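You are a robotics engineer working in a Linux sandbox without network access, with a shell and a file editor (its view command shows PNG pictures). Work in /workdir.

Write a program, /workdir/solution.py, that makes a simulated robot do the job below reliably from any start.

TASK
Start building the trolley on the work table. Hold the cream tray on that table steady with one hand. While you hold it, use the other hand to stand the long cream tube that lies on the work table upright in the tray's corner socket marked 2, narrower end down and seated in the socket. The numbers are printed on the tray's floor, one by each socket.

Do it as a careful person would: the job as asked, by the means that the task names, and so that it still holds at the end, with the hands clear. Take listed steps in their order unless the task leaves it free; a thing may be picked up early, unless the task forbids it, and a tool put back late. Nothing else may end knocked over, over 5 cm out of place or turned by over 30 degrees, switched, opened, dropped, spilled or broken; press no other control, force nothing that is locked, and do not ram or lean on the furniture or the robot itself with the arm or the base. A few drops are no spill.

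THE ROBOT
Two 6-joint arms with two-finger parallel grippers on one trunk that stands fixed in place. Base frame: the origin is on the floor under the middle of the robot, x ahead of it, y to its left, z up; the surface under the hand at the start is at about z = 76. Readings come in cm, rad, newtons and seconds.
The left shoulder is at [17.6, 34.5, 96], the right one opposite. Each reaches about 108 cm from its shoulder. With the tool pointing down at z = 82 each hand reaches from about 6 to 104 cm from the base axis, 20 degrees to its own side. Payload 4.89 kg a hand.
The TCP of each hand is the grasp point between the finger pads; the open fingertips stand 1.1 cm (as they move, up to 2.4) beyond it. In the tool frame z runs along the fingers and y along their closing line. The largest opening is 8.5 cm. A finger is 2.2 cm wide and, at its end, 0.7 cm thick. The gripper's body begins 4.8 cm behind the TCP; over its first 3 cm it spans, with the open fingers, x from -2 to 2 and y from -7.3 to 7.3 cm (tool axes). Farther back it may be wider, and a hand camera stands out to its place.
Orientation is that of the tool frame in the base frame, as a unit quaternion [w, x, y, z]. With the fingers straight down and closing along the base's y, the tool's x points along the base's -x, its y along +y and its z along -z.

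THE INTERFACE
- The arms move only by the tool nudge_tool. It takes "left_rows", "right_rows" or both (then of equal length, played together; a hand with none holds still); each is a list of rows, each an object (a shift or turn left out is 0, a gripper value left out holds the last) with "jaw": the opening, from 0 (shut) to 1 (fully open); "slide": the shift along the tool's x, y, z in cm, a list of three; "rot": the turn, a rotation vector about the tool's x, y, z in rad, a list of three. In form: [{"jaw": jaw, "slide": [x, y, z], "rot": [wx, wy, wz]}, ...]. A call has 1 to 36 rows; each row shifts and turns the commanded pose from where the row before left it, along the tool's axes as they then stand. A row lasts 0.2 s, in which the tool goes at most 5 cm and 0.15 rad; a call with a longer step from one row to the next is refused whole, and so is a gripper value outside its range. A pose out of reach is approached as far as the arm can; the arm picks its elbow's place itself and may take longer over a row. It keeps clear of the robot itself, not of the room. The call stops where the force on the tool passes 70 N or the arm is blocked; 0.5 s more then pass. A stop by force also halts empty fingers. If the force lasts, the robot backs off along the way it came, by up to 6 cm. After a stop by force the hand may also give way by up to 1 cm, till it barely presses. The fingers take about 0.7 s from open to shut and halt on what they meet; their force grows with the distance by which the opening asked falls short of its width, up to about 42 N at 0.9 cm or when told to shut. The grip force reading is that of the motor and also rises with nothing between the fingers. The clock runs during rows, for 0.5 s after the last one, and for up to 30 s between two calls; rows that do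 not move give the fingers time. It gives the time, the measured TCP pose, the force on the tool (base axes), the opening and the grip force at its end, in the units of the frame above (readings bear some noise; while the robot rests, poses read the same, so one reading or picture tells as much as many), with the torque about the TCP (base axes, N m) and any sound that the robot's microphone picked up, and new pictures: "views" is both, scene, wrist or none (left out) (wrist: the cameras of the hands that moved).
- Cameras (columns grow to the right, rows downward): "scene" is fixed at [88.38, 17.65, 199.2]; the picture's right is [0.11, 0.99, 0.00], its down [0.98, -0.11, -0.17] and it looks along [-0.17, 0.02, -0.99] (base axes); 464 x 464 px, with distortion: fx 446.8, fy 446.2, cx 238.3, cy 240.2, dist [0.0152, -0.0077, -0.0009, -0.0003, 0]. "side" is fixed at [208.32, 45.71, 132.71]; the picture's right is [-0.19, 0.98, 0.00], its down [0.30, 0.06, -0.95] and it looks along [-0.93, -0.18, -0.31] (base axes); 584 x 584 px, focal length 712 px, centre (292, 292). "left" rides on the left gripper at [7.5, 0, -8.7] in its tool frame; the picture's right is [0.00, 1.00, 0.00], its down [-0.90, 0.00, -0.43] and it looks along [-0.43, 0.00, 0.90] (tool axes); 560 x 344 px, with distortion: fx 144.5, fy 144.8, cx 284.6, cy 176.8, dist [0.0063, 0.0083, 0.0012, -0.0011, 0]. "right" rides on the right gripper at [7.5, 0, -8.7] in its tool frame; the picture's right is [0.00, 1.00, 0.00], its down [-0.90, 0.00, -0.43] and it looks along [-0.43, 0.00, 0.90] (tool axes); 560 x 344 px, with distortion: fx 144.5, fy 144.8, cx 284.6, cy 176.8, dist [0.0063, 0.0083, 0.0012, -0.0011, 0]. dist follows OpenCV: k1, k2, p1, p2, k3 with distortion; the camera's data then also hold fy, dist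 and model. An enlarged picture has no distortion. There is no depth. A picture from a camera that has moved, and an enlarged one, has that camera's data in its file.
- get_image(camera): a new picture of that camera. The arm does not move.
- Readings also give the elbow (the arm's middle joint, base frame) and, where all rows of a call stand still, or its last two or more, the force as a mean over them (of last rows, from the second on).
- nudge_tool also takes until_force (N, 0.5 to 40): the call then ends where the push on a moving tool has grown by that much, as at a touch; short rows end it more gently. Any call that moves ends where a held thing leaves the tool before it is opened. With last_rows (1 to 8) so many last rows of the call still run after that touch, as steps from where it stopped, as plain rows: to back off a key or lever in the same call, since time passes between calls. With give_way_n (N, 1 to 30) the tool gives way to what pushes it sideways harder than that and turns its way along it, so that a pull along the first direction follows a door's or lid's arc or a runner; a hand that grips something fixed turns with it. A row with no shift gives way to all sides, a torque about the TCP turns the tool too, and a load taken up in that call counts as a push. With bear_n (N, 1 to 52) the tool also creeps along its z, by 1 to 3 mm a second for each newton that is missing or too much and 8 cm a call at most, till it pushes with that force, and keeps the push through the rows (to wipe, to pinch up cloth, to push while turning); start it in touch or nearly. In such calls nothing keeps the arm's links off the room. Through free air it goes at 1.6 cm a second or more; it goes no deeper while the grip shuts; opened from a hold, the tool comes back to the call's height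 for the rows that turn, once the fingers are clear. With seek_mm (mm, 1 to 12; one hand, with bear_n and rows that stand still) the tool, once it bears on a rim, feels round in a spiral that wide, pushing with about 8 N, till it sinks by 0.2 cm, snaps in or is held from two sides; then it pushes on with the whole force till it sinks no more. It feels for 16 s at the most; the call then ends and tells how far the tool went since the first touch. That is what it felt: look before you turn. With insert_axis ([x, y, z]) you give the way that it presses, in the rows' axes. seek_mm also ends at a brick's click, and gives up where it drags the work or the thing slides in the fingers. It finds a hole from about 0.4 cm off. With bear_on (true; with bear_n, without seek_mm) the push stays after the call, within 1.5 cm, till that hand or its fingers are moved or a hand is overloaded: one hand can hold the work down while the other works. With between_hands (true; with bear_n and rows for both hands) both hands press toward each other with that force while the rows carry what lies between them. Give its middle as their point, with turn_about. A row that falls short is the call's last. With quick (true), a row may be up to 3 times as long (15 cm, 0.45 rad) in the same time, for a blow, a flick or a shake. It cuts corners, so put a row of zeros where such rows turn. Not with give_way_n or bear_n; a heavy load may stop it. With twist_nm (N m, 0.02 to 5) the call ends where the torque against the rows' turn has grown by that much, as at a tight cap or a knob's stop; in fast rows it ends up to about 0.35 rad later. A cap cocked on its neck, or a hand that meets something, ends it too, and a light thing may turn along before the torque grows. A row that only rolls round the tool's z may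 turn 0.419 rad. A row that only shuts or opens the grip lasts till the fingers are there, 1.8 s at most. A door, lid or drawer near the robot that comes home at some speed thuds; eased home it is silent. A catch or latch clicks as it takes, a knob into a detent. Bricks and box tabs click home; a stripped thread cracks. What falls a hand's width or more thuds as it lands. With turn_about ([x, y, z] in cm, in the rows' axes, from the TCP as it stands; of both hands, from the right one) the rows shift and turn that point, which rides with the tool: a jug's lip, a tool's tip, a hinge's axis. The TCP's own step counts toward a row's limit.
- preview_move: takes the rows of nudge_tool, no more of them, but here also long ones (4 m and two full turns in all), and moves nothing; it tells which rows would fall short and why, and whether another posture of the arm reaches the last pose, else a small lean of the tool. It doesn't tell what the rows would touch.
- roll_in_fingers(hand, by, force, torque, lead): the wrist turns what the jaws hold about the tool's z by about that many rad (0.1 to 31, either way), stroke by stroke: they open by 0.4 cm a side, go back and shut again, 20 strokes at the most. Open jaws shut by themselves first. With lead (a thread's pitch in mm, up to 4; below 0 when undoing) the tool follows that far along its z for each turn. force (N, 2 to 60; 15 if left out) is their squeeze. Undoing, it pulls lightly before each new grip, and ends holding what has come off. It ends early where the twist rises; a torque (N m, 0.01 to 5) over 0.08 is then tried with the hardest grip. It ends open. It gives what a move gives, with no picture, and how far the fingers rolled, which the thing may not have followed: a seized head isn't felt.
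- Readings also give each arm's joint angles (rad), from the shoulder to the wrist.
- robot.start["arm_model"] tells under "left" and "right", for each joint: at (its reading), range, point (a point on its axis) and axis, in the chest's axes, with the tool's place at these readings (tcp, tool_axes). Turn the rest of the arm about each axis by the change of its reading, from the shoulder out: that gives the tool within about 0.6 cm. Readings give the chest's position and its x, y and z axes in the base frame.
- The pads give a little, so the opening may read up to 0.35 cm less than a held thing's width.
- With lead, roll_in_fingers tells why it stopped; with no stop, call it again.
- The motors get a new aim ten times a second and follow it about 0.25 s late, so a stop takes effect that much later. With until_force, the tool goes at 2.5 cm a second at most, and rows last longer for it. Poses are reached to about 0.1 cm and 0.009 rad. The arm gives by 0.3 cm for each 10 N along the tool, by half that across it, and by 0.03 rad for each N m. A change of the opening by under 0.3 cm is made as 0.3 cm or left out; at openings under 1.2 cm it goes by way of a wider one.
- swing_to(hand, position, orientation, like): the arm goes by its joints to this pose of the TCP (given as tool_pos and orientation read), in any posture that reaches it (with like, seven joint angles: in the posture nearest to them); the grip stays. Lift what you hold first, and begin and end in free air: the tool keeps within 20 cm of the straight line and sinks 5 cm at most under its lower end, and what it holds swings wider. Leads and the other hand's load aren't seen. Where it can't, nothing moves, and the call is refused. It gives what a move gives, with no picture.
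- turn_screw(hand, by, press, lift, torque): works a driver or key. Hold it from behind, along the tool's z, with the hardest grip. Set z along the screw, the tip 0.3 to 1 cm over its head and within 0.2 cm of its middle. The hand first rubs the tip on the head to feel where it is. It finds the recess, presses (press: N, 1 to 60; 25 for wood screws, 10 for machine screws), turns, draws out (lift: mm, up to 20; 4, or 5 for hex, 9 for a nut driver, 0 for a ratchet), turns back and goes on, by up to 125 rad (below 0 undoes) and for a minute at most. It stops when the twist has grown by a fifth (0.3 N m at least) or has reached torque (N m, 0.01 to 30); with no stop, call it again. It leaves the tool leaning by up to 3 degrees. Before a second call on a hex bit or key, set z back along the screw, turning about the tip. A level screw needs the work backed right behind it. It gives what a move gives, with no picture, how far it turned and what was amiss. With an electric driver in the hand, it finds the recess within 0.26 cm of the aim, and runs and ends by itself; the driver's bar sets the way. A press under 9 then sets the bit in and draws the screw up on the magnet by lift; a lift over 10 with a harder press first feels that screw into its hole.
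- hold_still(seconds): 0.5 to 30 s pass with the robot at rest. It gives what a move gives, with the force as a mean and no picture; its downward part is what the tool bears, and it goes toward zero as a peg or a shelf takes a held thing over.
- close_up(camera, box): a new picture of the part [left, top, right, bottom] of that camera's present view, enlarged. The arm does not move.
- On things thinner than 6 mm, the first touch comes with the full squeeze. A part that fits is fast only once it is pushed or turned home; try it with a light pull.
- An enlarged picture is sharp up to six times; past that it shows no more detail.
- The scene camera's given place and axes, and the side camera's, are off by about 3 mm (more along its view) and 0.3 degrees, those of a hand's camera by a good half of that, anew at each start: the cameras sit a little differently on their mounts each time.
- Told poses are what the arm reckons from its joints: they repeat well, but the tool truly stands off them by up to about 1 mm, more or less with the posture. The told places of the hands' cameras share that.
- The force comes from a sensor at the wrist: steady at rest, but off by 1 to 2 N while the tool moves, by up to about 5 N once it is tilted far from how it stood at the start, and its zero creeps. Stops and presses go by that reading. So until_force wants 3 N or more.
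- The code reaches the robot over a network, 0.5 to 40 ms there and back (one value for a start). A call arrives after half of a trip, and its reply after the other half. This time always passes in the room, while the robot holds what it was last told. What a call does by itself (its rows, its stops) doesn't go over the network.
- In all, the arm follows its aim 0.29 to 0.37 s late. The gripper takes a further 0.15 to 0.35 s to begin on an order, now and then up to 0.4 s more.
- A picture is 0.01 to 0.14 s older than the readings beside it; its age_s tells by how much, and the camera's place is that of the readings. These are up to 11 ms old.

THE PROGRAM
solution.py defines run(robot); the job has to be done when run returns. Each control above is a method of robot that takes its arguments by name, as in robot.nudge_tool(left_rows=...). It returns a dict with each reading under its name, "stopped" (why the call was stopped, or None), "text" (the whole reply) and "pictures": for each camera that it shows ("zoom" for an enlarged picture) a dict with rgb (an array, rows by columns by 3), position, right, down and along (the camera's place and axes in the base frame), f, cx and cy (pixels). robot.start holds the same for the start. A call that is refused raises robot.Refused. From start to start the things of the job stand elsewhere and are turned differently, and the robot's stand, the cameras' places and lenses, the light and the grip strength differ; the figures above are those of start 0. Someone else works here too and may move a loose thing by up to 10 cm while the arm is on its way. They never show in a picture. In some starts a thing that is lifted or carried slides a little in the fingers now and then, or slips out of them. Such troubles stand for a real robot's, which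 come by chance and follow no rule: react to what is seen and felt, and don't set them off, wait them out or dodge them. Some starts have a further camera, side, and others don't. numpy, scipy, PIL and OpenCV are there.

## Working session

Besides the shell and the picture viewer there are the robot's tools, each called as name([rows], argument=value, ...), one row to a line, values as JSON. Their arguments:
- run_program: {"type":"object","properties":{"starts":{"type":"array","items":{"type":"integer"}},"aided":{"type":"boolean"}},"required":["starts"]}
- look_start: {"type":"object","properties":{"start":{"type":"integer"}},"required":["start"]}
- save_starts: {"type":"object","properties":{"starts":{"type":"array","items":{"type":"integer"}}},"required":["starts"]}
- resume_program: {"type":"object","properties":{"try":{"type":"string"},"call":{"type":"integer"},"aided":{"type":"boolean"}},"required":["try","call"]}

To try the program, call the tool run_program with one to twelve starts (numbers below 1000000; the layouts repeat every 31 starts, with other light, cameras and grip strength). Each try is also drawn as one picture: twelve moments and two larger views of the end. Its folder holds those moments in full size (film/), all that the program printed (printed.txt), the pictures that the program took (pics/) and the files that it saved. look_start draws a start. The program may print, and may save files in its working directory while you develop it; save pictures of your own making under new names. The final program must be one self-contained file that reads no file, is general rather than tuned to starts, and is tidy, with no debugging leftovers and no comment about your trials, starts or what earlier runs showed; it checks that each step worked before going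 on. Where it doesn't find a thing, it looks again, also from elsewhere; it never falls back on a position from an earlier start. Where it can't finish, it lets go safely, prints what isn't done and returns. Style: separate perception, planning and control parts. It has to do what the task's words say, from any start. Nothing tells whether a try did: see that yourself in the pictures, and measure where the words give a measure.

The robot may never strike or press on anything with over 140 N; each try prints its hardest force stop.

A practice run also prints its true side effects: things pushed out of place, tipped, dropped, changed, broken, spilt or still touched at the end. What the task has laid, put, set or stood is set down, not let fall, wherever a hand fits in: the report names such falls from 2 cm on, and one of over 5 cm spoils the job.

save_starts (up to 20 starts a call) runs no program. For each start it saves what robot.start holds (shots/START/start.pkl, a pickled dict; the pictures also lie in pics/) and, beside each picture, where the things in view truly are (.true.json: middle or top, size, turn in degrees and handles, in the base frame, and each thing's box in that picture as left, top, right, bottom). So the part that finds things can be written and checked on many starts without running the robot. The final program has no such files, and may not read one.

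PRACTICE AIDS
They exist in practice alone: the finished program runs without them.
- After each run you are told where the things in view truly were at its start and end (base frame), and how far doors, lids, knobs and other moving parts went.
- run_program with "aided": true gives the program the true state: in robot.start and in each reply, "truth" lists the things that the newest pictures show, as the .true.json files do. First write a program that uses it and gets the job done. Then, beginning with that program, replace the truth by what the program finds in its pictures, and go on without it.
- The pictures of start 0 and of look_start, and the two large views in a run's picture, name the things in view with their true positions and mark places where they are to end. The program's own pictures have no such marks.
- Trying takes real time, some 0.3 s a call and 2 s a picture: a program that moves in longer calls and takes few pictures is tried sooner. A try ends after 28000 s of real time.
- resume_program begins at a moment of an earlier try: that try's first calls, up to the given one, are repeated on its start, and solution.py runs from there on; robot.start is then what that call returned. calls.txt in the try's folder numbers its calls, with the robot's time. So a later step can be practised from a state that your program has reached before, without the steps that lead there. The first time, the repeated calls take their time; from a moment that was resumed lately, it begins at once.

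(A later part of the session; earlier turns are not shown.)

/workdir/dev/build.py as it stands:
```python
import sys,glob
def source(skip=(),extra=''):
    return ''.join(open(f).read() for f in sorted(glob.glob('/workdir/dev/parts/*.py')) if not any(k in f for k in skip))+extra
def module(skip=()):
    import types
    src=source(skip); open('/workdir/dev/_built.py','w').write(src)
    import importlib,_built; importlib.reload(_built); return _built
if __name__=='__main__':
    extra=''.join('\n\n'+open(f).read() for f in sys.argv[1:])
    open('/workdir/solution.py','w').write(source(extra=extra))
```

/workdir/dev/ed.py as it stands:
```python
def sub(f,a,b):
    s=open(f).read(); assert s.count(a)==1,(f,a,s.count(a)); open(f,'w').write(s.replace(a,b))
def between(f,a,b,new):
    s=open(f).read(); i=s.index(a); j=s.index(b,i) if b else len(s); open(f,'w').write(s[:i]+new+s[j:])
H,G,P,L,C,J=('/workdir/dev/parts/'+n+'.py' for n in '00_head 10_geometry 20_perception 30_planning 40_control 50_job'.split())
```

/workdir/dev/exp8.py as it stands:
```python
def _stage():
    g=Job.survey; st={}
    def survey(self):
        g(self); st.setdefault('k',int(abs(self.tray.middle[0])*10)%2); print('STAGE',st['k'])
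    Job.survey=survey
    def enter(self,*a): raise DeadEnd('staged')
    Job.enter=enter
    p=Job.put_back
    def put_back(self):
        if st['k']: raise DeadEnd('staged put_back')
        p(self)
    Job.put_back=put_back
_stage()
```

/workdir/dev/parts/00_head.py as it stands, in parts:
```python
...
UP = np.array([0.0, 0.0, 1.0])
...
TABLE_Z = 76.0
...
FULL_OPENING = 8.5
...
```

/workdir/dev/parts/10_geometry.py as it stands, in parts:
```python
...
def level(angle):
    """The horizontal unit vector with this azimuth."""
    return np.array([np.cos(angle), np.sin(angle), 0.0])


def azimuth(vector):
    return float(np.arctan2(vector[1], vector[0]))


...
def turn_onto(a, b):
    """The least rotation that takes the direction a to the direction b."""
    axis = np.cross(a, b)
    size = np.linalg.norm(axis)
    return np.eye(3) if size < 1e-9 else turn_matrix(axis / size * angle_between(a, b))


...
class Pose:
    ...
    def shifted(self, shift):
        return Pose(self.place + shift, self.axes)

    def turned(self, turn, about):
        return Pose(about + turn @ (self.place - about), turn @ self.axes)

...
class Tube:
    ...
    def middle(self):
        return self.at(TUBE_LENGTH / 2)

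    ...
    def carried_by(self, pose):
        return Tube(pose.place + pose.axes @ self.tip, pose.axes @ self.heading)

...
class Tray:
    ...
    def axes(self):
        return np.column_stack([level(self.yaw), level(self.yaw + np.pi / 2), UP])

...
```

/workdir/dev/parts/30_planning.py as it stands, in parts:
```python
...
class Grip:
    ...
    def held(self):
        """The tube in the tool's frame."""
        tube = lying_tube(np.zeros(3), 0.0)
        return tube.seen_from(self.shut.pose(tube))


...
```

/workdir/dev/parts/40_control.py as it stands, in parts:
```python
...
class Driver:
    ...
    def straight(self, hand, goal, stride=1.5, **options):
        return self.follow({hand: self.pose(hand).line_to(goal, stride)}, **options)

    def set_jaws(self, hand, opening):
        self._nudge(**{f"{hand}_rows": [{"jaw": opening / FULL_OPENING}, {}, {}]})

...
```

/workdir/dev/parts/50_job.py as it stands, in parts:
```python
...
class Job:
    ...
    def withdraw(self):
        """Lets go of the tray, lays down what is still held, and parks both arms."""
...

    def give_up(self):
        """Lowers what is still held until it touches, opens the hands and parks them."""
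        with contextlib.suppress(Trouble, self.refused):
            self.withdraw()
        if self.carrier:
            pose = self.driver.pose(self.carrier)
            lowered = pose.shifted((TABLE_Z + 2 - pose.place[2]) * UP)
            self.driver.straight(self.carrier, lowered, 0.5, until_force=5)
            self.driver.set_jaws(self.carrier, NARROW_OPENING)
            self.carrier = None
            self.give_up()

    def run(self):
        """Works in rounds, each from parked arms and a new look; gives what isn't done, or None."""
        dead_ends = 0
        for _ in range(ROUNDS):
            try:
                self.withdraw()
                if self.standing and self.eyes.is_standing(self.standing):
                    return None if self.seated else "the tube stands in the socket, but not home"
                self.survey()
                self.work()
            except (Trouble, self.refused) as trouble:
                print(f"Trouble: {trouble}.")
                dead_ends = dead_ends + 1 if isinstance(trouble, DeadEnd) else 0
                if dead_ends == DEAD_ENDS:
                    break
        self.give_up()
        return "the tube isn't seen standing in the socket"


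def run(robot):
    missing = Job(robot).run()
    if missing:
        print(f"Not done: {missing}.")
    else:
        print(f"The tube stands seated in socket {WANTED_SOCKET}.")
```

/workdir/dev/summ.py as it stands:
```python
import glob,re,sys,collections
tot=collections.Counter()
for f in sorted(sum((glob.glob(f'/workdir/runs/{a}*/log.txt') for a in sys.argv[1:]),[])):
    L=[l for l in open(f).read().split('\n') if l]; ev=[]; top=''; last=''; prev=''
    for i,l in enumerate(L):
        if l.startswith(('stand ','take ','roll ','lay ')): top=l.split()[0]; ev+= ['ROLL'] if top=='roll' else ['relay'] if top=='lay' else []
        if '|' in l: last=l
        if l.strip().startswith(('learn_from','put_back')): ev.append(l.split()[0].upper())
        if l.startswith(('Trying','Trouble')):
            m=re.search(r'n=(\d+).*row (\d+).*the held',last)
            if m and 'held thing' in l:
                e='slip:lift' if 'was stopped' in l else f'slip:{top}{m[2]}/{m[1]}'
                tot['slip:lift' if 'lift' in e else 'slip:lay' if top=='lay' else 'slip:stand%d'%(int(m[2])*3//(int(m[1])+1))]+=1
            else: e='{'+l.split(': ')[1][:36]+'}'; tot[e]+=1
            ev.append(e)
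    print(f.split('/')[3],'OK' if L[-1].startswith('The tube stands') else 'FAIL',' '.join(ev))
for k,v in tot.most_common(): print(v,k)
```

View /workdir/runs/026_start5/film.png

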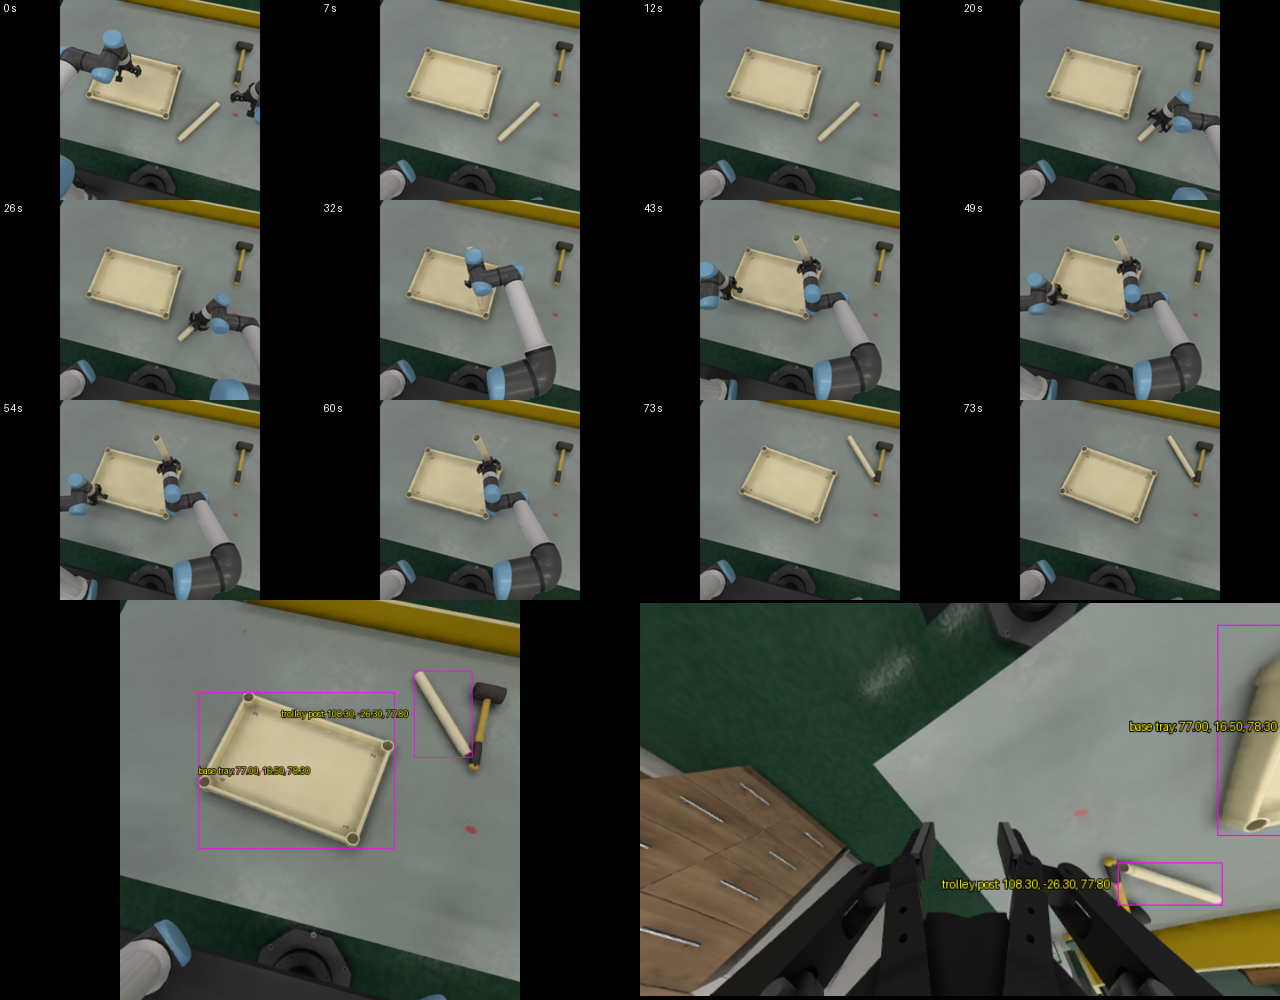

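```bash
cd /workdir/dev; python - <<'E'
from ed import *
between(J,'''    def give_up(self):''','''    def run(self):''','''    def set_down_here(self):
        """Lowers the held tube until it touches, opens wide, and draws the fingers out."""
        hand, pose = self.carrier, self.driver.pose(self.carrier)
        lowered = pose.shifted((TABLE_Z + 2 - pose.place[2]) * UP)
        self.driver.straight(hand, lowered, 0.5, until_force=5)
        self.driver.set_jaws(hand, FULL_OPENING)
        self.carrier, pose = None, self.driver.pose(hand)
        self.driver.straight(hand, pose.shifted(-10 * pose.axes[:, 2]), 1.0, until_force=8)

    def give_up(self):
        """Leaves the tube resting somewhere, and the hands open and parked."""
        with contextlib.suppress(Trouble, self.refused):
            self.withdraw()
        with contextlib.suppress(Trouble, self.refused):
            if self.carrier:
                self.set_down_here()
            self.withdraw()

''')
s=open('exp8.py').read().replace("int(abs(self.tray.middle[0])*10)%2","int(abs(self.tray.middle[0])<100)")
open('exp8.py','w').write(s)
E
python build.py dbg.py exp8.py
```

```text
(no output)
```

run_program(starts=[5,9,13,23], aided=true)

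```text
start 5: the program ran to its end; ended at 77 s after 35 calls; force stops 0; side effects: tray bottom was pushed out of place; picture: runs/027_start5/film.png
truly, at the start (base frame, cm): base tray middle [75.4, 25.1, 78.3], turned -2.0 degrees; trolley post middle [60.2, -20.1, 77.7], turned -124.0 degrees; base tray socket number 2 top [91.2, -0.4, 78.5], turned -2.0 degrees
truly, at the end (base frame, cm): base tray middle [81.4, 6.9, 78.3], turned -12.0 degrees; trolley post middle [77.2, -40.8, 77.8], turned -58.0 degrees; base tray socket number 2 top [92.3, -21.0, 78.5], turned -12.0 degrees
STAGE 1
Not done: the tube isn't seen standing in the socket.

start 9: the program ran to its end; ended at 238 s after 113 calls; force stops 0; side effects: none; picture: runs/027_start9/film.png
truly, at the start (base frame, cm): base tray middle [102.5, 20.8, 78.3], turned -113.0 degrees; trolley post middle [75.2, -20.1, 77.7], turned -124.0 degrees; base tray socket number 2 top [73.0, 15.5, 78.5], turned -113.0 degrees
truly, at the end (base frame, cm): base tray middle [102.3, 20.9, 78.3], turned -113.0 degrees; trolley post middle [75.2, -20.1, 77.8], turned -105.0 degrees; base tray socket number 2 top [72.8, 15.6, 78.5], turned -113.0 degrees
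STAGE 0
STAGE 0
STAGE 0
Not done: the tube isn't seen standing in the socket.

start 13: the program ran to its end; ended at 80 s after 35 calls; force stops 0; side effects: none; picture: runs/027_start13/film.png
truly, at the start (base frame, cm): base tray middle [74.5, 30.5, 78.3], turned -159.0 degrees; trolley post middle [70.2, -15.1, 77.7], turned -124.0 degrees; base tray socket number 2 top [50.3, 48.1, 78.5], turned -159.0 degrees
truly, at the end (base frame, cm): base tray middle [74.5, 30.6, 78.3], turned -159.0 degrees; trolley post middle [70.8, 41.7, 78.9], turned -100.0 degrees; base tray socket number 2 top [50.2, 48.1, 78.5], turned -159.0 degrees
STAGE 1
Not done: the tube isn't seen standing in the socket.

start 23: the program ran to its end; ended at 78 s after 35 calls; force stops 0; side effects: tray bottom was pushed out of place; picture: runs/027_start23/film.png
truly, at the start (base frame, cm): base tray middle [84.4, 26.1, 78.3], turned 3.0 degrees; trolley post middle [75.2, -20.1, 77.7], turned -124.0 degrees; base tray socket number 2 top [102.0, 1.9, 78.5], turned 3.0 degrees
truly, at the end (base frame, cm): base tray middle [88.6, 13.5, 78.3], turned -4.0 degrees; trolley post middle [84.4, -36.8, 77.8], turned -44.0 degrees; base tray socket number 2 top [103.2, -12.7, 78.5], turned -4.0 degrees
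STAGE 1
Not done: the tube isn't seen standing in the socket.
```

```bash
cd /workdir/dev; grep -v "refine\|# pic" ../runs/027_start5/log.txt | tail -9 | cut -c1-160; grep -v "refine\|# pic" ../runs/027_start23/log.txt | tail -9 | cut -c1-160; ls ../runs/027_start5/film
```

```text
Trouble: staged put_back.
withdraw 
  | t=60.3 right n=3 [85.84, 6.51, 96.11] F=[-1.7, -3.1, -1.9] w=3.44 g=23.8 
| t=64.2 right n=36 [85.75, 6.48, 89.2] F=[-0.9, -2.7, -0.6] w=3.44 g=23.5 stopped in row 17 (right hand): the forc
| t=66.3 right n=3 [85.74, 6.49, 89.17] F=[-1.6, -2.7, -1.7] w=8.47 g=0.4 
| t=71.0 right n=10 [77.28, 3.81, 93.76] F=[-1.0, -2.2, -1.2] w=8.47 g=0.1 
withdraw 
  | t=76.9 right n=25 [41.29, -61.82, 108.16] F=[0.4, -0.8, -0.8] w=8.47 g=0.1  heard: thud
Not done: the tube isn't seen standing in the socket.
Trouble: staged put_back.
withdraw 
  | t=61.2 right n=3 [95.85, 8.18, 95.94] F=[0.4, 0.1, -0.4] w=3.44 g=36.7 
| t=65.1 right n=36 [95.82, 8.25, 88.94] F=[0.7, -0.1, 1.3] w=3.44 g=37.3 stopped in row 17 (right hand): the forc
| t=67.0 right n=3 [95.78, 8.24, 88.92] F=[0.5, -0.2, 0.3] w=8.52 g=0.2 
| t=71.6 right n=11 [87.12, 5.65, 93.25] F=[0.8, -0.3, -0.5] w=8.52 g=0.0 
withdraw 
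  | t=77.9 right n=28 [41.51, -61.95, 108.21] F=[0.1, -0.4, 0.2] w=8.47 g=0.0  heard: thud
Not done: the tube isn't seen standing in the socket.
00_0s.png
01_7s.png
02_13s.png
03_20s.png
04_25s.png
05_37s.png
06_42s.png
07_53s.png
08_59s.png
09_64s.png
10_77s.png
11_77s.png
```

View /workdir/runs/027_start5/film.png

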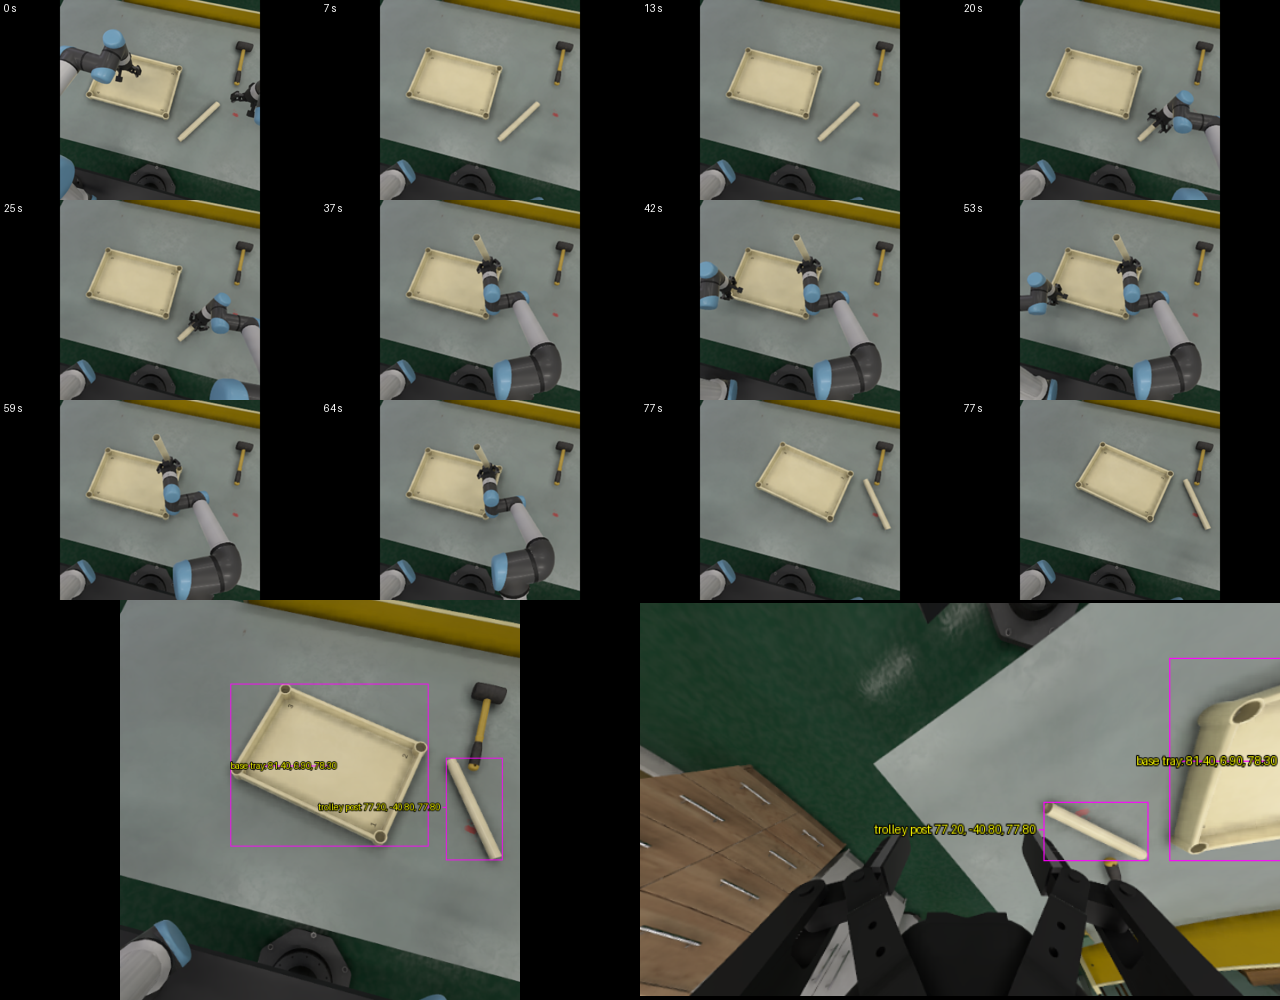

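```bash
cd /workdir/dev; python - <<'E'
from ed import *
between(J,'''    def set_down_here(self):''','''    def give_up(self):''','''    def set_down_here(self):
        """Sets the held tube down plumb or level, whichever is nearer, and draws the hand out."""
        hand, driver = self.carrier, self.driver
        tube = self.held.carried_by(driver.pose(hand))
        heading = -UP if tube.heading[2] < -0.7 else level(azimuth(tube.heading))
        pose = driver.pose(hand).turned(turn_onto(tube.heading, heading), tube.tip)
        for goal in (pose, pose.shifted((TABLE_Z + 2 - pose.place[2]) * UP)):
            driver.straight(hand, goal, 0.5, until_force=5)
        driver.set_jaws(hand, FULL_OPENING)
        pose = driver.pose(hand)
        self.carrier, self.standing = None, self.held.carried_by(pose)
        driver.straight(hand, pose.shifted(-10 * pose.axes[:, 2]), 1.0, until_force=8)

''')
E
python build.py dbg.py exp8.py
```

```text
(no output)
```

run_program(starts=[5,13,23,26], aided=true)

```text
start 5: the program ran to its end; ended at 79 s after 36 calls; force stops 0; side effects: none; picture: runs/028_start5/film.png
truly, at the start (base frame, cm): base tray middle [75.4, 25.1, 78.3], turned -2.0 degrees; trolley post middle [60.2, -20.1, 77.7], turned -124.0 degrees; base tray socket number 2 top [91.2, -0.4, 78.5], turned -2.0 degrees
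truly, at the end (base frame, cm): base tray middle [75.4, 25.1, 78.3], turned -2.0 degrees; trolley post middle [88.3, 4.2, 94.1], turned 17.0 degrees; base tray socket number 2 top [91.1, -0.4, 78.5], turned -2.0 degrees
STAGE 1
Not done: the tube isn't seen standing in the socket.

start 13: the program ran to its end; ended at 110 s after 52 calls; force stops 0; side effects: none; picture: runs/028_start13/film.png
truly, at the start (base frame, cm): base tray middle [74.5, 30.5, 78.3], turned -159.0 degrees; trolley post middle [70.2, -15.1, 77.7], turned -124.0 degrees; base tray socket number 2 top [50.3, 48.1, 78.5], turned -159.0 degrees
truly, at the end (base frame, cm): base tray middle [74.5, 30.6, 78.3], turned -159.0 degrees; trolley post middle [55.7, 44.4, 94.1], turned 54.0 degrees; base tray socket number 2 top [50.2, 48.2, 78.5], turned -159.0 degrees
STAGE 1
STAGE 1
Not done: the tube isn't seen standing in the socket.

start 23: the program ran to its end; ended at 80 s after 36 calls; force stops 0; side effects: none; picture: runs/028_start23/film.png
truly, at the start (base frame, cm): base tray middle [84.4, 26.1, 78.3], turned 3.0 degrees; trolley post middle [75.2, -20.1, 77.7], turned -124.0 degrees; base tray socket number 2 top [102.0, 1.9, 78.5], turned 3.0 degrees
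truly, at the end (base frame, cm): base tray middle [84.2, 26.1, 78.3], turned 3.0 degrees; trolley post middle [98.7, 6.2, 94.1], turned 15.0 degrees; base tray socket number 2 top [101.9, 2.0, 78.5], turned 3.0 degrees
STAGE 1
Not done: the tube isn't seen standing in the socket.

start 26: the program ran to its end; ended at 97 s after 46 calls; force stops 0; side effects: none; picture: runs/028_start26/film.png
truly, at the start (base frame, cm): base tray middle [83.3, 32.8, 78.3], turned -77.0 degrees; trolley post middle [70.2, -10.1, 77.7], turned -124.0 degrees; base tray socket number 2 top [62.6, 11.1, 78.5], turned -77.0 degrees
truly, at the end (base frame, cm): base tray middle [83.3, 32.8, 78.3], turned -77.0 degrees; trolley post middle [66.3, 15.3, 94.1], turned -13.0 degrees; base tray socket number 2 top [62.6, 11.2, 78.5], turned -77.0 degrees
STAGE 1
STAGE 1
Not done: the tube isn't seen standing in the socket.
```

```bash
cd /workdir/dev; python build.py dbg.py; grep -c staged ../solution.py
```

```text
0
```

run_program(starts=[160,161,162,163,164,165,166,167,168,169,170,171])

```text
start 160: the program ran to its end; ended at 99 s after 49 calls; force stops 0; side effects: none; picture: runs/029_start160/film.png
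truly, at the start (base frame, cm): base tray middle [75.4, 25.1, 78.3], turned -2.0 degrees; trolley post middle [60.2, -20.1, 77.7], turned -124.0 degrees; base tray socket number 2 top [91.2, -0.4, 78.5], turned -2.0 degrees
truly, at the end (base frame, cm): base tray middle [75.2, 25.1, 78.3], turned -2.0 degrees; trolley post middle [90.9, -0.4, 95.5], turned -13.0 degrees; base tray socket number 2 top [90.9, -0.4, 78.5], turned -2.0 degrees

start 161: the program ran to its end; ended at 129 s after 58 calls; force stops 0; side effects: none; picture: runs/029_start161/film.png
truly, at the start (base frame, cm): base tray middle [79.3, 36.5, 78.3], turned 41.0 degrees; trolley post middle [75.2, -15.1, 77.7], turned -124.0 degrees; base tray socket number 2 top [108.2, 28.6, 78.5], turned 41.0 degrees
truly, at the end (base frame, cm): base tray middle [79.4, 36.1, 78.3], turned 42.0 degrees; trolley post middle [108.4, 28.4, 95.5], turned -31.0 degrees; base tray socket number 2 top [108.4, 28.4, 78.5], turned 42.0 degrees

start 162: the program ran to its end; ended at 81 s after 38 calls; force stops 0; side effects: none; picture: runs/029_start162/film.png
truly, at the start (base frame, cm): base tray middle [92.9, 43.5, 78.3], turned -129.0 degrees; trolley post middle [75.2, -10.1, 77.7], turned -124.0 degrees; base tray socket number 2 top [63.1, 46.4, 78.5], turned -129.0 degrees
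truly, at the end (base frame, cm): base tray middle [92.8, 43.6, 78.3], turned -129.0 degrees; trolley post middle [63.0, 46.5, 95.5], turned 47.0 degrees; base tray socket number 2 top [63.0, 46.5, 78.5], turned -129.0 degrees

start 163: the program ran to its end; ended at 172 s after 72 calls; force stops 0; side effects: none; picture: runs/029_start163/film.png
truly, at the start (base frame, cm): base tray middle [80.5, 39.8, 78.3], turned 122.0 degrees; trolley post middle [80.2, -15.1, 77.7], turned -124.0 degrees; base tray socket number 2 top [92.8, 67.1, 78.5], turned 122.0 degrees
truly, at the end (base frame, cm): base tray middle [80.5, 39.8, 78.3], turned 122.0 degrees; trolley post middle [92.7, 67.1, 95.5], turned -97.0 degrees; base tray socket number 2 top [92.7, 67.1, 78.5], turned 122.0 degrees

start 164: the program ran to its end; ended at 275 s after 134 calls; force stops 0; side effects: none; picture: runs/029_start164/film.png
truly, at the start (base frame, cm): base tray middle [102.5, 20.8, 78.3], turned -113.0 degrees; trolley post middle [75.2, -20.1, 77.7], turned -124.0 degrees; base tray socket number 2 top [73.0, 15.5, 78.5], turned -113.0 degrees
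truly, at the end (base frame, cm): base tray middle [102.3, 20.9, 78.3], turned -113.0 degrees; trolley post middle [72.8, 15.6, 95.5], turned 96.0 degrees; base tray socket number 2 top [72.8, 15.6, 78.5], turned -113.0 degrees

start 165: the program ran to its end; ended at 122 s after 56 calls; force stops 0; side effects: none; picture: runs/029_start165/film.png
truly, at the start (base frame, cm): base tray middle [66.7, 20.5, 78.3], turned 74.0 degrees; trolley post middle [50.2, -30.1, 77.7], turned -124.0 degrees; base tray socket number 2 top [95.3, 29.3, 78.5], turned 74.0 degrees
truly, at the end (base frame, cm): base tray middle [66.6, 20.2, 78.3], turned 74.0 degrees; trolley post middle [95.2, 29.1, 95.5], turned -22.0 degrees; base tray socket number 2 top [95.2, 29.1, 78.5], turned 74.0 degrees

start 166: the program ran to its end; ended at 235 s after 119 calls; force stops 0; side effects: none; picture: runs/029_start166/film.png
truly, at the start (base frame, cm): base tray middle [90.3, 41.1, 78.3], turned -46.0 degrees; trolley post middle [75.2, -15.1, 77.7], turned -124.0 degrees; base tray socket number 2 top [83.5, 11.9, 78.5], turned -46.0 degrees
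truly, at the end (base frame, cm): base tray middle [90.2, 41.1, 78.3], turned -47.0 degrees; trolley post middle [83.3, 11.9, 95.5], turned -148.0 degrees; base tray socket number 2 top [83.3, 11.9, 78.5], turned -47.0 degrees

start 167: the program ran to its end; ended at 112 s after 57 calls; force stops 0; side effects: none; picture: runs/029_start167/film.png
truly, at the start (base frame, cm): base tray middle [75.8, 35.6, 78.3], turned -65.0 degrees; trolley post middle [75.2, -15.1, 77.7], turned -124.0 degrees; base tray socket number 2 top [59.9, 10.2, 78.5], turned -65.0 degrees
truly, at the end (base frame, cm): base tray middle [75.7, 35.6, 78.3], turned -65.0 degrees; trolley post middle [59.8, 10.2, 95.5], turned 36.0 degrees; base tray socket number 2 top [59.8, 10.2, 78.5], turned -65.0 degrees

start 168: the program ran to its end; ended at 94 s after 45 calls; force stops 0; side effects: none; picture: runs/029_start168/film.png
truly, at the start (base frame, cm): base tray middle [74.5, 30.5, 78.3], turned -159.0 degrees; trolley post middle [70.2, -15.1, 77.7], turned -124.0 degrees; base tray socket number 2 top [50.3, 48.1, 78.5], turned -159.0 degrees
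truly, at the end (base frame, cm): base tray middle [74.3, 30.8, 78.3], turned -160.0 degrees; trolley post middle [50.2, 48.5, 95.5], turned 54.0 degrees; base tray socket number 2 top [50.2, 48.5, 78.5], turned -160.0 degrees

start 169: the program ran to its end; ended at 122 s after 56 calls; force stops 0; side effects: none; picture: runs/029_start169/film.png
truly, at the start (base frame, cm): base tray middle [65.9, 18.8, 78.3], turned 76.0 degrees; trolley post middle [50.2, -30.1, 77.7], turned -124.0 degrees; base tray socket number 2 top [94.1, 28.8, 78.5], turned 76.0 degrees
truly, at the end (base frame, cm): base tray middle [65.9, 18.8, 78.3], turned 76.0 degrees; trolley post middle [94.1, 28.9, 95.5], turned -17.0 degrees; base tray socket number 2 top [94.1, 28.9, 78.5], turned 76.0 degrees

start 170: the program ran to its end; ended at 156 s after 78 calls; force stops 0; side effects: none; picture: runs/029_start170/film.png
truly, at the start (base frame, cm): base tray middle [63.5, 16.4, 78.3], turned 100.0 degrees; trolley post middle [50.2, -30.1, 77.7], turned -124.0 degrees; base tray socket number 2 top [85.3, 37.0, 78.5], turned 100.0 degrees
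truly, at the end (base frame, cm): base tray middle [63.6, 16.2, 78.3], turned 100.0 degrees; trolley post middle [85.3, 36.8, 95.5], turned -115.0 degrees; base tray socket number 2 top [85.3, 36.8, 78.5], turned 100.0 degrees

start 171: the program ran to its end; ended at 84 s after 40 calls; force stops 0; side effects: none; picture: runs/029_start171/film.png
truly, at the start (base frame, cm): base tray middle [72.5, 27.2, 78.3], turned 14.0 degrees; trolley post middle [50.2, -20.1, 77.7], turned -124.0 degrees; base tray socket number 2 top [94.7, 7.1, 78.5], turned 14.0 degrees
truly, at the end (base frame, cm): base tray middle [72.4, 27.3, 78.3], turned 14.0 degrees; trolley post middle [94.6, 7.2, 95.5], turned 13.0 degrees; base tray socket number 2 top [94.6, 7.2, 78.5], turned 14.0 degrees
```

```bash
cd /workdir/dev; python summ.py 029
```

```text
029_start160 OK {the tube is no longer where it was s}
029_start161 OK relay
029_start162 OK 
029_start163 OK slip:lift relay
029_start164 OK slip:stand10/16 relay slip:lay6/6 slip:stand14/14 relay slip:stand11/21 LEARN_FROM_RIM
029_start165 OK relay
029_start166 OK slip:lift slip:stand7/17 slip:lift slip:lift slip:lift
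029_start167 OK slip:stand4/16
029_start168 OK LEARN_FROM_RIM
029_start169 OK relay
029_start170 OK {the tube is no longer where it was s} relay LEARN_FROM_RIM
029_start171 OK 
5 slip:lift
3 slip:stand1
2 {the tube is no longer where it was s}
1 slip:lay
1 slip:stand2
1 slip:stand0
```

run_program(starts=[3107,48211,90417,152036,277743,340519,466082,523970,618455,731298,864011,990123])

```text
start 3107: the program ran to its end; ended at 580 s after 277 calls; force stops 0; side effects: none; picture: runs/030_start3107/film.png
truly, at the start (base frame, cm): base tray middle [92.9, 43.5, 78.3], turned -129.0 degrees; trolley post middle [75.2, -10.1, 77.7], turned -124.0 degrees; base tray socket number 2 top [63.1, 46.4, 78.5], turned -129.0 degrees
truly, at the end (base frame, cm): base tray middle [92.9, 43.6, 78.3], turned -129.0 degrees; trolley post middle [63.1, 46.5, 95.5], turned 140.0 degrees; base tray socket number 2 top [63.1, 46.5, 78.5], turned -129.0 degrees

start 48211: the program ran to its end; ended at 151 s after 69 calls; force stops 0; side effects: none; picture: runs/030_start48211/film.png
truly, at the start (base frame, cm): base tray middle [79.3, 36.5, 78.3], turned 41.0 degrees; trolley post middle [75.2, -15.1, 77.7], turned -124.0 degrees; base tray socket number 2 top [108.2, 28.6, 78.5], turned 41.0 degrees
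truly, at the end (base frame, cm): base tray middle [79.4, 36.3, 78.3], turned 42.0 degrees; trolley post middle [108.3, 28.5, 95.5], turned -158.0 degrees; base tray socket number 2 top [108.3, 28.5, 78.5], turned 42.0 degrees

start 90417: the program ran to its end; ended at 154 s after 74 calls; force stops 0; side effects: none; picture: runs/030_start90417/film.png
truly, at the start (base frame, cm): base tray middle [73.8, 10.7, 78.3], turned 77.0 degrees; trolley post middle [50.2, -30.1, 77.7], turned -124.0 degrees; base tray socket number 2 top [101.9, 21.0, 78.5], turned 77.0 degrees
truly, at the end (base frame, cm): base tray middle [73.7, 10.5, 78.3], turned 77.0 degrees; trolley post middle [101.8, 20.9, 95.5], turned -32.0 degrees; base tray socket number 2 top [101.8, 20.9, 78.5], turned 77.0 degrees

start 152036: the program ran to its end; ended at 87 s after 43 calls; force stops 0; side effects: none; picture: runs/030_start152036/film.png
truly, at the start (base frame, cm): base tray middle [75.8, 35.6, 78.3], turned -65.0 degrees; trolley post middle [75.2, -15.1, 77.7], turned -124.0 degrees; base tray socket number 2 top [59.9, 10.2, 78.5], turned -65.0 degrees
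truly, at the end (base frame, cm): base tray middle [75.8, 35.6, 78.3], turned -65.0 degrees; trolley post middle [59.9, 10.2, 95.5], turned 29.0 degrees; base tray socket number 2 top [59.9, 10.2, 78.5], turned -65.0 degrees

start 277743: the program ran to its end; ended at 134 s after 62 calls; force stops 0; side effects: none; picture: runs/030_start277743/film.png
truly, at the start (base frame, cm): base tray middle [65.9, 18.8, 78.3], turned 76.0 degrees; trolley post middle [50.2, -30.1, 77.7], turned -124.0 degrees; base tray socket number 2 top [94.1, 28.8, 78.5], turned 76.0 degrees
truly, at the end (base frame, cm): base tray middle [65.8, 18.6, 78.3], turned 76.0 degrees; trolley post middle [94.0, 28.8, 95.5], turned -19.0 degrees; base tray socket number 2 top [94.0, 28.8, 78.5], turned 76.0 degrees

start 340519: the program ran to its end; ended at 172 s after 86 calls; force stops 0; side effects: none; picture: runs/030_start340519/film.png
truly, at the start (base frame, cm): base tray middle [63.5, 16.4, 78.3], turned 100.0 degrees; trolley post middle [50.2, -30.1, 77.7], turned -124.0 degrees; base tray socket number 2 top [85.3, 37.0, 78.5], turned 100.0 degrees
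truly, at the end (base frame, cm): base tray middle [63.5, 16.4, 78.3], turned 100.0 degrees; trolley post middle [85.2, 37.0, 95.5], turned 116.0 degrees; base tray socket number 2 top [85.2, 37.0, 78.5], turned 100.0 degrees

start 466082: the program ran to its end; ended at 83 s after 38 calls; force stops 0; side effects: none; picture: runs/030_start466082/film.png
truly, at the start (base frame, cm): base tray middle [90.1, 29.5, 78.3], turned -53.0 degrees; trolley post middle [75.2, -15.1, 77.7], turned -124.0 degrees; base tray socket number 2 top [79.9, 1.3, 78.5], turned -53.0 degrees
truly, at the end (base frame, cm): base tray middle [90.0, 29.4, 78.3], turned -54.0 degrees; trolley post middle [79.6, 1.3, 95.5], turned 21.0 degrees; base tray socket number 2 top [79.6, 1.3, 78.5], turned -54.0 degrees

start 523970: the program ran to its end; ended at 347 s after 179 calls; force stops 0; side effects: none; picture: runs/030_start523970/film.png
truly, at the start (base frame, cm): base tray middle [80.5, 39.8, 78.3], turned 122.0 degrees; trolley post middle [80.2, -15.1, 77.7], turned -124.0 degrees; base tray socket number 2 top [92.8, 67.1, 78.5], turned 122.0 degrees
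truly, at the end (base frame, cm): base tray middle [80.5, 39.8, 78.3], turned 122.0 degrees; trolley post middle [92.9, 67.1, 95.5], turned 101.0 degrees; base tray socket number 2 top [92.9, 67.1, 78.5], turned 122.0 degrees

start 618455: the program ran to its end; ended at 136 s after 70 calls; force stops 0; side effects: none; picture: runs/030_start618455/film.png
truly, at the start (base frame, cm): base tray middle [75.4, 25.1, 78.3], turned -2.0 degrees; trolley post middle [60.2, -20.1, 77.7], turned -124.0 degrees; base tray socket number 2 top [91.2, -0.4, 78.5], turned -2.0 degrees
truly, at the end (base frame, cm): base tray middle [75.1, 25.1, 78.3], turned -2.0 degrees; trolley post middle [90.9, -0.4, 95.5], turned -2.0 degrees; base tray socket number 2 top [90.9, -0.4, 78.5], turned -2.0 degrees

start 731298: the program ran to its end; ended at 129 s after 57 calls; force stops 0; side effects: none; picture: runs/030_start731298/film.png
truly, at the start (base frame, cm): base tray middle [80.5, 39.8, 78.3], turned 122.0 degrees; trolley post middle [80.2, -15.1, 77.7], turned -124.0 degrees; base tray socket number 2 top [92.8, 67.1, 78.5], turned 122.0 degrees
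truly, at the end (base frame, cm): base tray middle [80.4, 39.7, 78.3], turned 122.0 degrees; trolley post middle [92.7, 67.1, 95.5], turned 9.0 degrees; base tray socket number 2 top [92.7, 67.1, 78.5], turned 122.0 degrees

start 864011: the program ran to its end; ended at 126 s after 58 calls; force stops 0; side effects: none; picture: runs/030_start864011/film.png
truly, at the start (base frame, cm): base tray middle [66.7, 20.5, 78.3], turned 74.0 degrees; trolley post middle [50.2, -30.1, 77.7], turned -124.0 degrees; base tray socket number 2 top [95.3, 29.3, 78.5], turned 74.0 degrees
truly, at the end (base frame, cm): base tray middle [66.6, 20.3, 78.3], turned 74.0 degrees; trolley post middle [95.2, 29.2, 95.5], turned -16.0 degrees; base tray socket number 2 top [95.2, 29.2, 78.5], turned 74.0 degrees

start 990123: the program ran to its end; ended at 224 s after 114 calls; force stops 0; side effects: none; picture: runs/030_start990123/film.png
truly, at the start (base frame, cm): base tray middle [65.9, 18.8, 78.3], turned 76.0 degrees; trolley post middle [50.2, -30.1, 77.7], turned -124.0 degrees; base tray socket number 2 top [94.1, 28.8, 78.5], turned 76.0 degrees
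truly, at the end (base frame, cm): base tray middle [65.9, 18.7, 78.3], turned 76.0 degrees; trolley post middle [94.2, 28.7, 95.5], turned 19.0 degrees; base tray socket number 2 top [94.2, 28.7, 78.5], turned 76.0 degrees
```

```bash
cd /workdir/dev; python summ.py 030
```

```text
030_start152036 OK LEARN_FROM_RIM
030_start277743 OK relay LEARN_FROM_RIM
030_start3107 OK {the tube's tip isn't seen from the r} PUT_BACK slip:stand17/36 ROLL relay slip:stand12/27 ROLL ROLL ROLL ROLL ROLL relay slip:lay6/8 slip:stand11/28 relay
030_start340519 OK {the tube is no longer where it was s} relay slip:stand14/19
030_start466082 OK 
030_start48211 OK {the tube is no longer where it was s} relay
030_start523970 OK {the tube is no longer where it was s} relay slip:stand19/27 slip:lift slip:stand8/12 slip:stand5/6 slip:lift slip:stand10/16
030_start618455 OK slip:lift slip:lift
030_start731298 OK relay
030_start864011 OK relay
030_start90417 OK relay slip:lift
030_start990123 OK slip:lift relay slip:lift slip:lift LEARN_FROM_RIM
8 slip:lift
5 slip:stand1
3 {the tube is no longer where it was s}
3 slip:stand2
1 {the tube's tip isn't seen from the r}
1 slip:lay
```

```bash
cd /workdir/dev; cut -c1-190 ../runs/030_start3107/log.txt | sed -n 1,200p | grep -n "" | sed -n '28,62p'; echo ...; grep -v "refine\|# pic\|^ *|\|withdraw" ../runs/030_start3107/log.txt | cut -c1-150 | sed -n '12,90p'
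```

```text
28:      # pic 6 right f=248
29:      refine -> Fit(Tube([61.03 -0.48 77.69],[-0.829  0.559  0.003]) body=24/24:0.08 spigot=12/12:0.20 collar=0/0:2.00 tip=11/11:0.17 butt=0/0:2.00)
30:    tube_under -> Tube([61.03 -0.48 77.76],[-0.829  0.559  0.   ])
31:    | t=24.9 right n=3 [70.98, -7.2, 78.81] F=[-0.3, -1.6, -1.4] w=3.43 g=30.2 
32:    | t=26.9 right n=7 [70.95, -7.2, 87.81] F=[-0.3, -1.4, -2.8] w=3.43 g=30.8 
33:  measure_held 
34:      # pic 7 right f=280
35:      refine -> Fit(Tube([60.98 -0.42 86.7 ],[-0.828  0.56   0.007]) body=24/24:0.10 spigot=12/12:0.13 collar=0/0:2.00 tip=11/11:0.20 butt=0/0:2.00)
36:    tube_in -> Tube([9.87 0.07 7.01],[0.868 0.003 0.496])
37:  | t=33.0 right n=25 [69.05, 44.54, 96.66] F=[1.6, 0.6, -1.0] w=3.43 g=30.9 
38:  measure_held 
39:      # pic 8 right f=281
40:      refine -> Fit(Tube([70.27 46.33 84.14],[ 0.046  0.072 -0.996]) body=21/24:0.55 spigot=6/12:0.89 collar=0/0:2.00 tip=11/11:0.26 butt=0/0:2.00)
41:      # pic 9 right f=144
42:      refine -> Fit(Tube([70.73 46.92 83.6 ],[ 0.123  0.168 -0.978]) body=26/28:0.66 spigot=12/12:0.22 collar=0/0:2.00 tip=11/11:0.32 butt=0/0:2.00)
43:      # pic 10 right f=317
44:      refine -> Fit(Tube([70.49 46.56 83.98],[ 0.122  0.158 -0.98 ]) body=18/26:0.90 spigot=12/12:0.30 collar=0/0:2.00 tip=8/11:0.76 butt=0/0:2.00)
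45:    tube_in -> None
46:Trouble: the tube's tip isn't seen from the right hand.
47:withdraw 
48:  | t=36.5 right n=3 [69.07, 44.53, 96.62] F=[1.7, 0.4, -1.0] w=3.43 g=30.4 
49:  put_back 
50:    # pic 11 scene f=380
51:      # pic 12 scene f=766
52:      refine -> Fit(Tray([93.39 43.24],51.1,s=[123.21  40.37]) ring=58/80:0.89 wall=123/128:0.58)
53:    find_tray -> Tray([93.39 43.24],51.1,s=[63.58 46.11])
54:    | t=41.0 right n=6 [69.1, 44.53, 104.33] F=[2.1, 0.9, -1.5] w=3.43 g=30.8 
55:    lay Tube([87.14  2.04 77.76],[0.707 0.707 0.   ])
56:      | t=44.9 right n=36 [81.38, 20.97, 100.31] F=[0.7, 0.9, 0.3] w=2.24 g=1.6 stopped in row 17 (right hand): the held heard: thud
57:Trouble: the right hand didn't arrive: stopped in row 17 (right hand): the held thing left the tool; the commanded pose is now the measured one.
58:withdraw 
59:  | t=46.1 right n=3 [81.39, 21.0, 100.3] F=[0.5, 1.3, 0.3] w=0.0 g=25.3 
60:  | t=47.9 right n=3 [81.39, 21.0, 100.3] F=[0.6, 1.5, 0.4] w=4.95 g=0.0 
61:  | t=54.6 right n=30 [41.46, -62.14, 107.62] F=[0.1, -0.3, 0.7] w=4.95 g=0.0 
62:survey 
...
    tube_in -> None
Trouble: the tube's tip isn't seen from the right hand.
  put_back 
    find_tray -> Tray([93.39 43.24],51.1,s=[63.58 46.11])
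    lay Tube([87.14  2.04 77.76],[0.707 0.707 0.   ])
Trouble: the right hand didn't arrive: stopped in row 17 (right hand): the held thing left the tool; the commanded pose is now the measured one.
survey 
  find_tray -> Tray([93.38 43.26],51.0,s=[63.56 46.16])
  find_tube -> (Tube([95.6  60.57 78.86],[-0.714  0.7    0.   ]), Room)
roll left Grip(14.0,52,-1,0.0) [-0.7  -0.71  0.  ]
  tube_under -> Tube([95.58 60.59 78.86],[-0.712  0.702  0.   ])
survey 
  find_tray -> Tray([93.38 43.26],51.0,s=[63.56 46.16])
  find_tube -> (Tube([93.3  58.26 78.86],[-0.734  0.679  0.   ]), Room)
take left Grip(14.0,42,-1,5.0)
  tube_under -> Tube([93.3  58.31 78.86],[-0.732  0.681  0.   ])
  tube_under -> Tube([93.26 58.3  78.86],[-0.733  0.681  0.   ])
  tube_under -> Tube([93.25 58.33 78.86],[-0.733  0.681  0.   ])
lay Tube([57.28 26.44 77.76],[-0.5    0.866  0.   ])
survey 
  find_tray -> Tray([93.38 43.26],51.0,s=[63.56 46.16])
  find_tube -> (Tube([57.54 26.51 77.76],[-0.498  0.867  0.   ]), Room)
stand Roles(right,57,3.47) Grip(12.0,30,1,8.5)
  take right Grip(12.0,30,1,8.5)
    tube_under -> Tube([56.96 27.01 77.76],[-0.498  0.867  0.   ])
    tube_under -> Tube([56.98 27.   77.76],[-0.497  0.867  0.   ])
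    tube_under -> Tube([56.98 26.99 77.76],[-0.497  0.868  0.   ])
  measure_held 
    tube_in -> Tube([1.009e+01 1.000e-02 6.530e+00],[ 0.893 -0.002  0.449])
Trouble: the right hand didn't arrive: stopped in row 12 (right hand): the held thing left the tool; the commanded pose is now the measured one.
survey 
  find_tray -> Tray([93.37 43.27],51.0,s=[63.56 46.15])
  find_tube -> None
  find_tube -> None
  find_tube -> (Tube([63.93 40.93 77.76],[-0.782  0.624  0.   ]), Room)
roll left Grip(17.0,30,-1,0.0) [-0.62 -0.78  0.  ]
  tube_under -> Tube([64.07 41.2  79.35],[-0.78   0.624  0.034])
survey 
  find_tray -> Tray([93.37 43.27],51.0,s=[63.56 46.15])
  find_tube -> None
  find_tube -> None
  find_tube -> (Tube([63.93 40.93 77.76],[-0.782  0.624  0.   ]), Room)
roll left Grip(17.0,30,-1,0.0) [-0.62 -0.78  0.  ]
  tube_under -> Tube([64.14 41.14 79.47],[-0.78   0.625  0.041])
survey 
  find_tray -> Tray([93.37 43.27],51.0,s=[63.56 46.15])
  find_tube -> None
  find_tube -> None
  find_tube -> (Tube([63.93 40.92 77.76],[-0.782  0.624  0.   ]), Room)
roll left Grip(17.0,30,-1,0.0) [-0.62 -0.78  0.  ]
  tube_under -> Tube([64.03 41.23 79.29],[-0.781  0.624  0.031])
survey 
  find_tray -> Tray([93.37 43.27],51.1,s=[63.56 46.15])
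  find_tube -> None
  find_tube -> None
  find_tube -> None
  find_tube -> None
  find_tube -> (Tube([64.03 41.01 77.76],[-0.779  0.627  0.   ]), Room)
roll left Grip(17.0,30,-1,0.0) [-0.63 -0.78  0.  ]
  tube_under -> Tube([64.26 41.18 79.1 ],[-0.779  0.627  0.034])
survey 
  find_tray -> Tray([93.37 43.27],51.0,s=[63.56 46.15])
  find_tube -> None
  find_tube -> None
  find_tube -> (Tube([63.95 41.04 77.76],[-0.779  0.627  0.   ]), Room)
roll left Grip(17.0,30,-1,0.0) [-0.63 -0.78  0.  ]
  tube_under -> Tube([64.21 41.06 77.76],[-0.781  0.625  0.   ])
survey 
  find_tray -> Tray([93.38 43.27],51.0,s=[63.57 46.16])
  find_tube -> (Tube([60.66 35.73 77.76],[-0.782  0.623  0.   ]), Room)
take left Grip(17.0,30,-1,8.5)
  tube_under -> Tube([60.18 36.23 77.76],[-0.78   0.625  0.   ])
  tube_under -> Tube([60.16 36.25 77.76],[-0.781  0.625  0.   ])
  tube_under -> Tube([60.12 36.21 77.76],[-0.781  0.625  0.   ])
lay Tube([60.46 24.87 77.76],[-0.5    0.866  0.   ])
Trouble: the left hand didn't arrive: stopped in row 6 (left hand): the held thing left the tool; the commanded pose is now the measured one.
survey 
  find_tray -> Tray([93.38 43.27],51.0,s=[63.57 46.15])
  find_tube -> (Tube([56.39 27.6  77.76],[-0.693  0.721  0.   ]), Room)
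```

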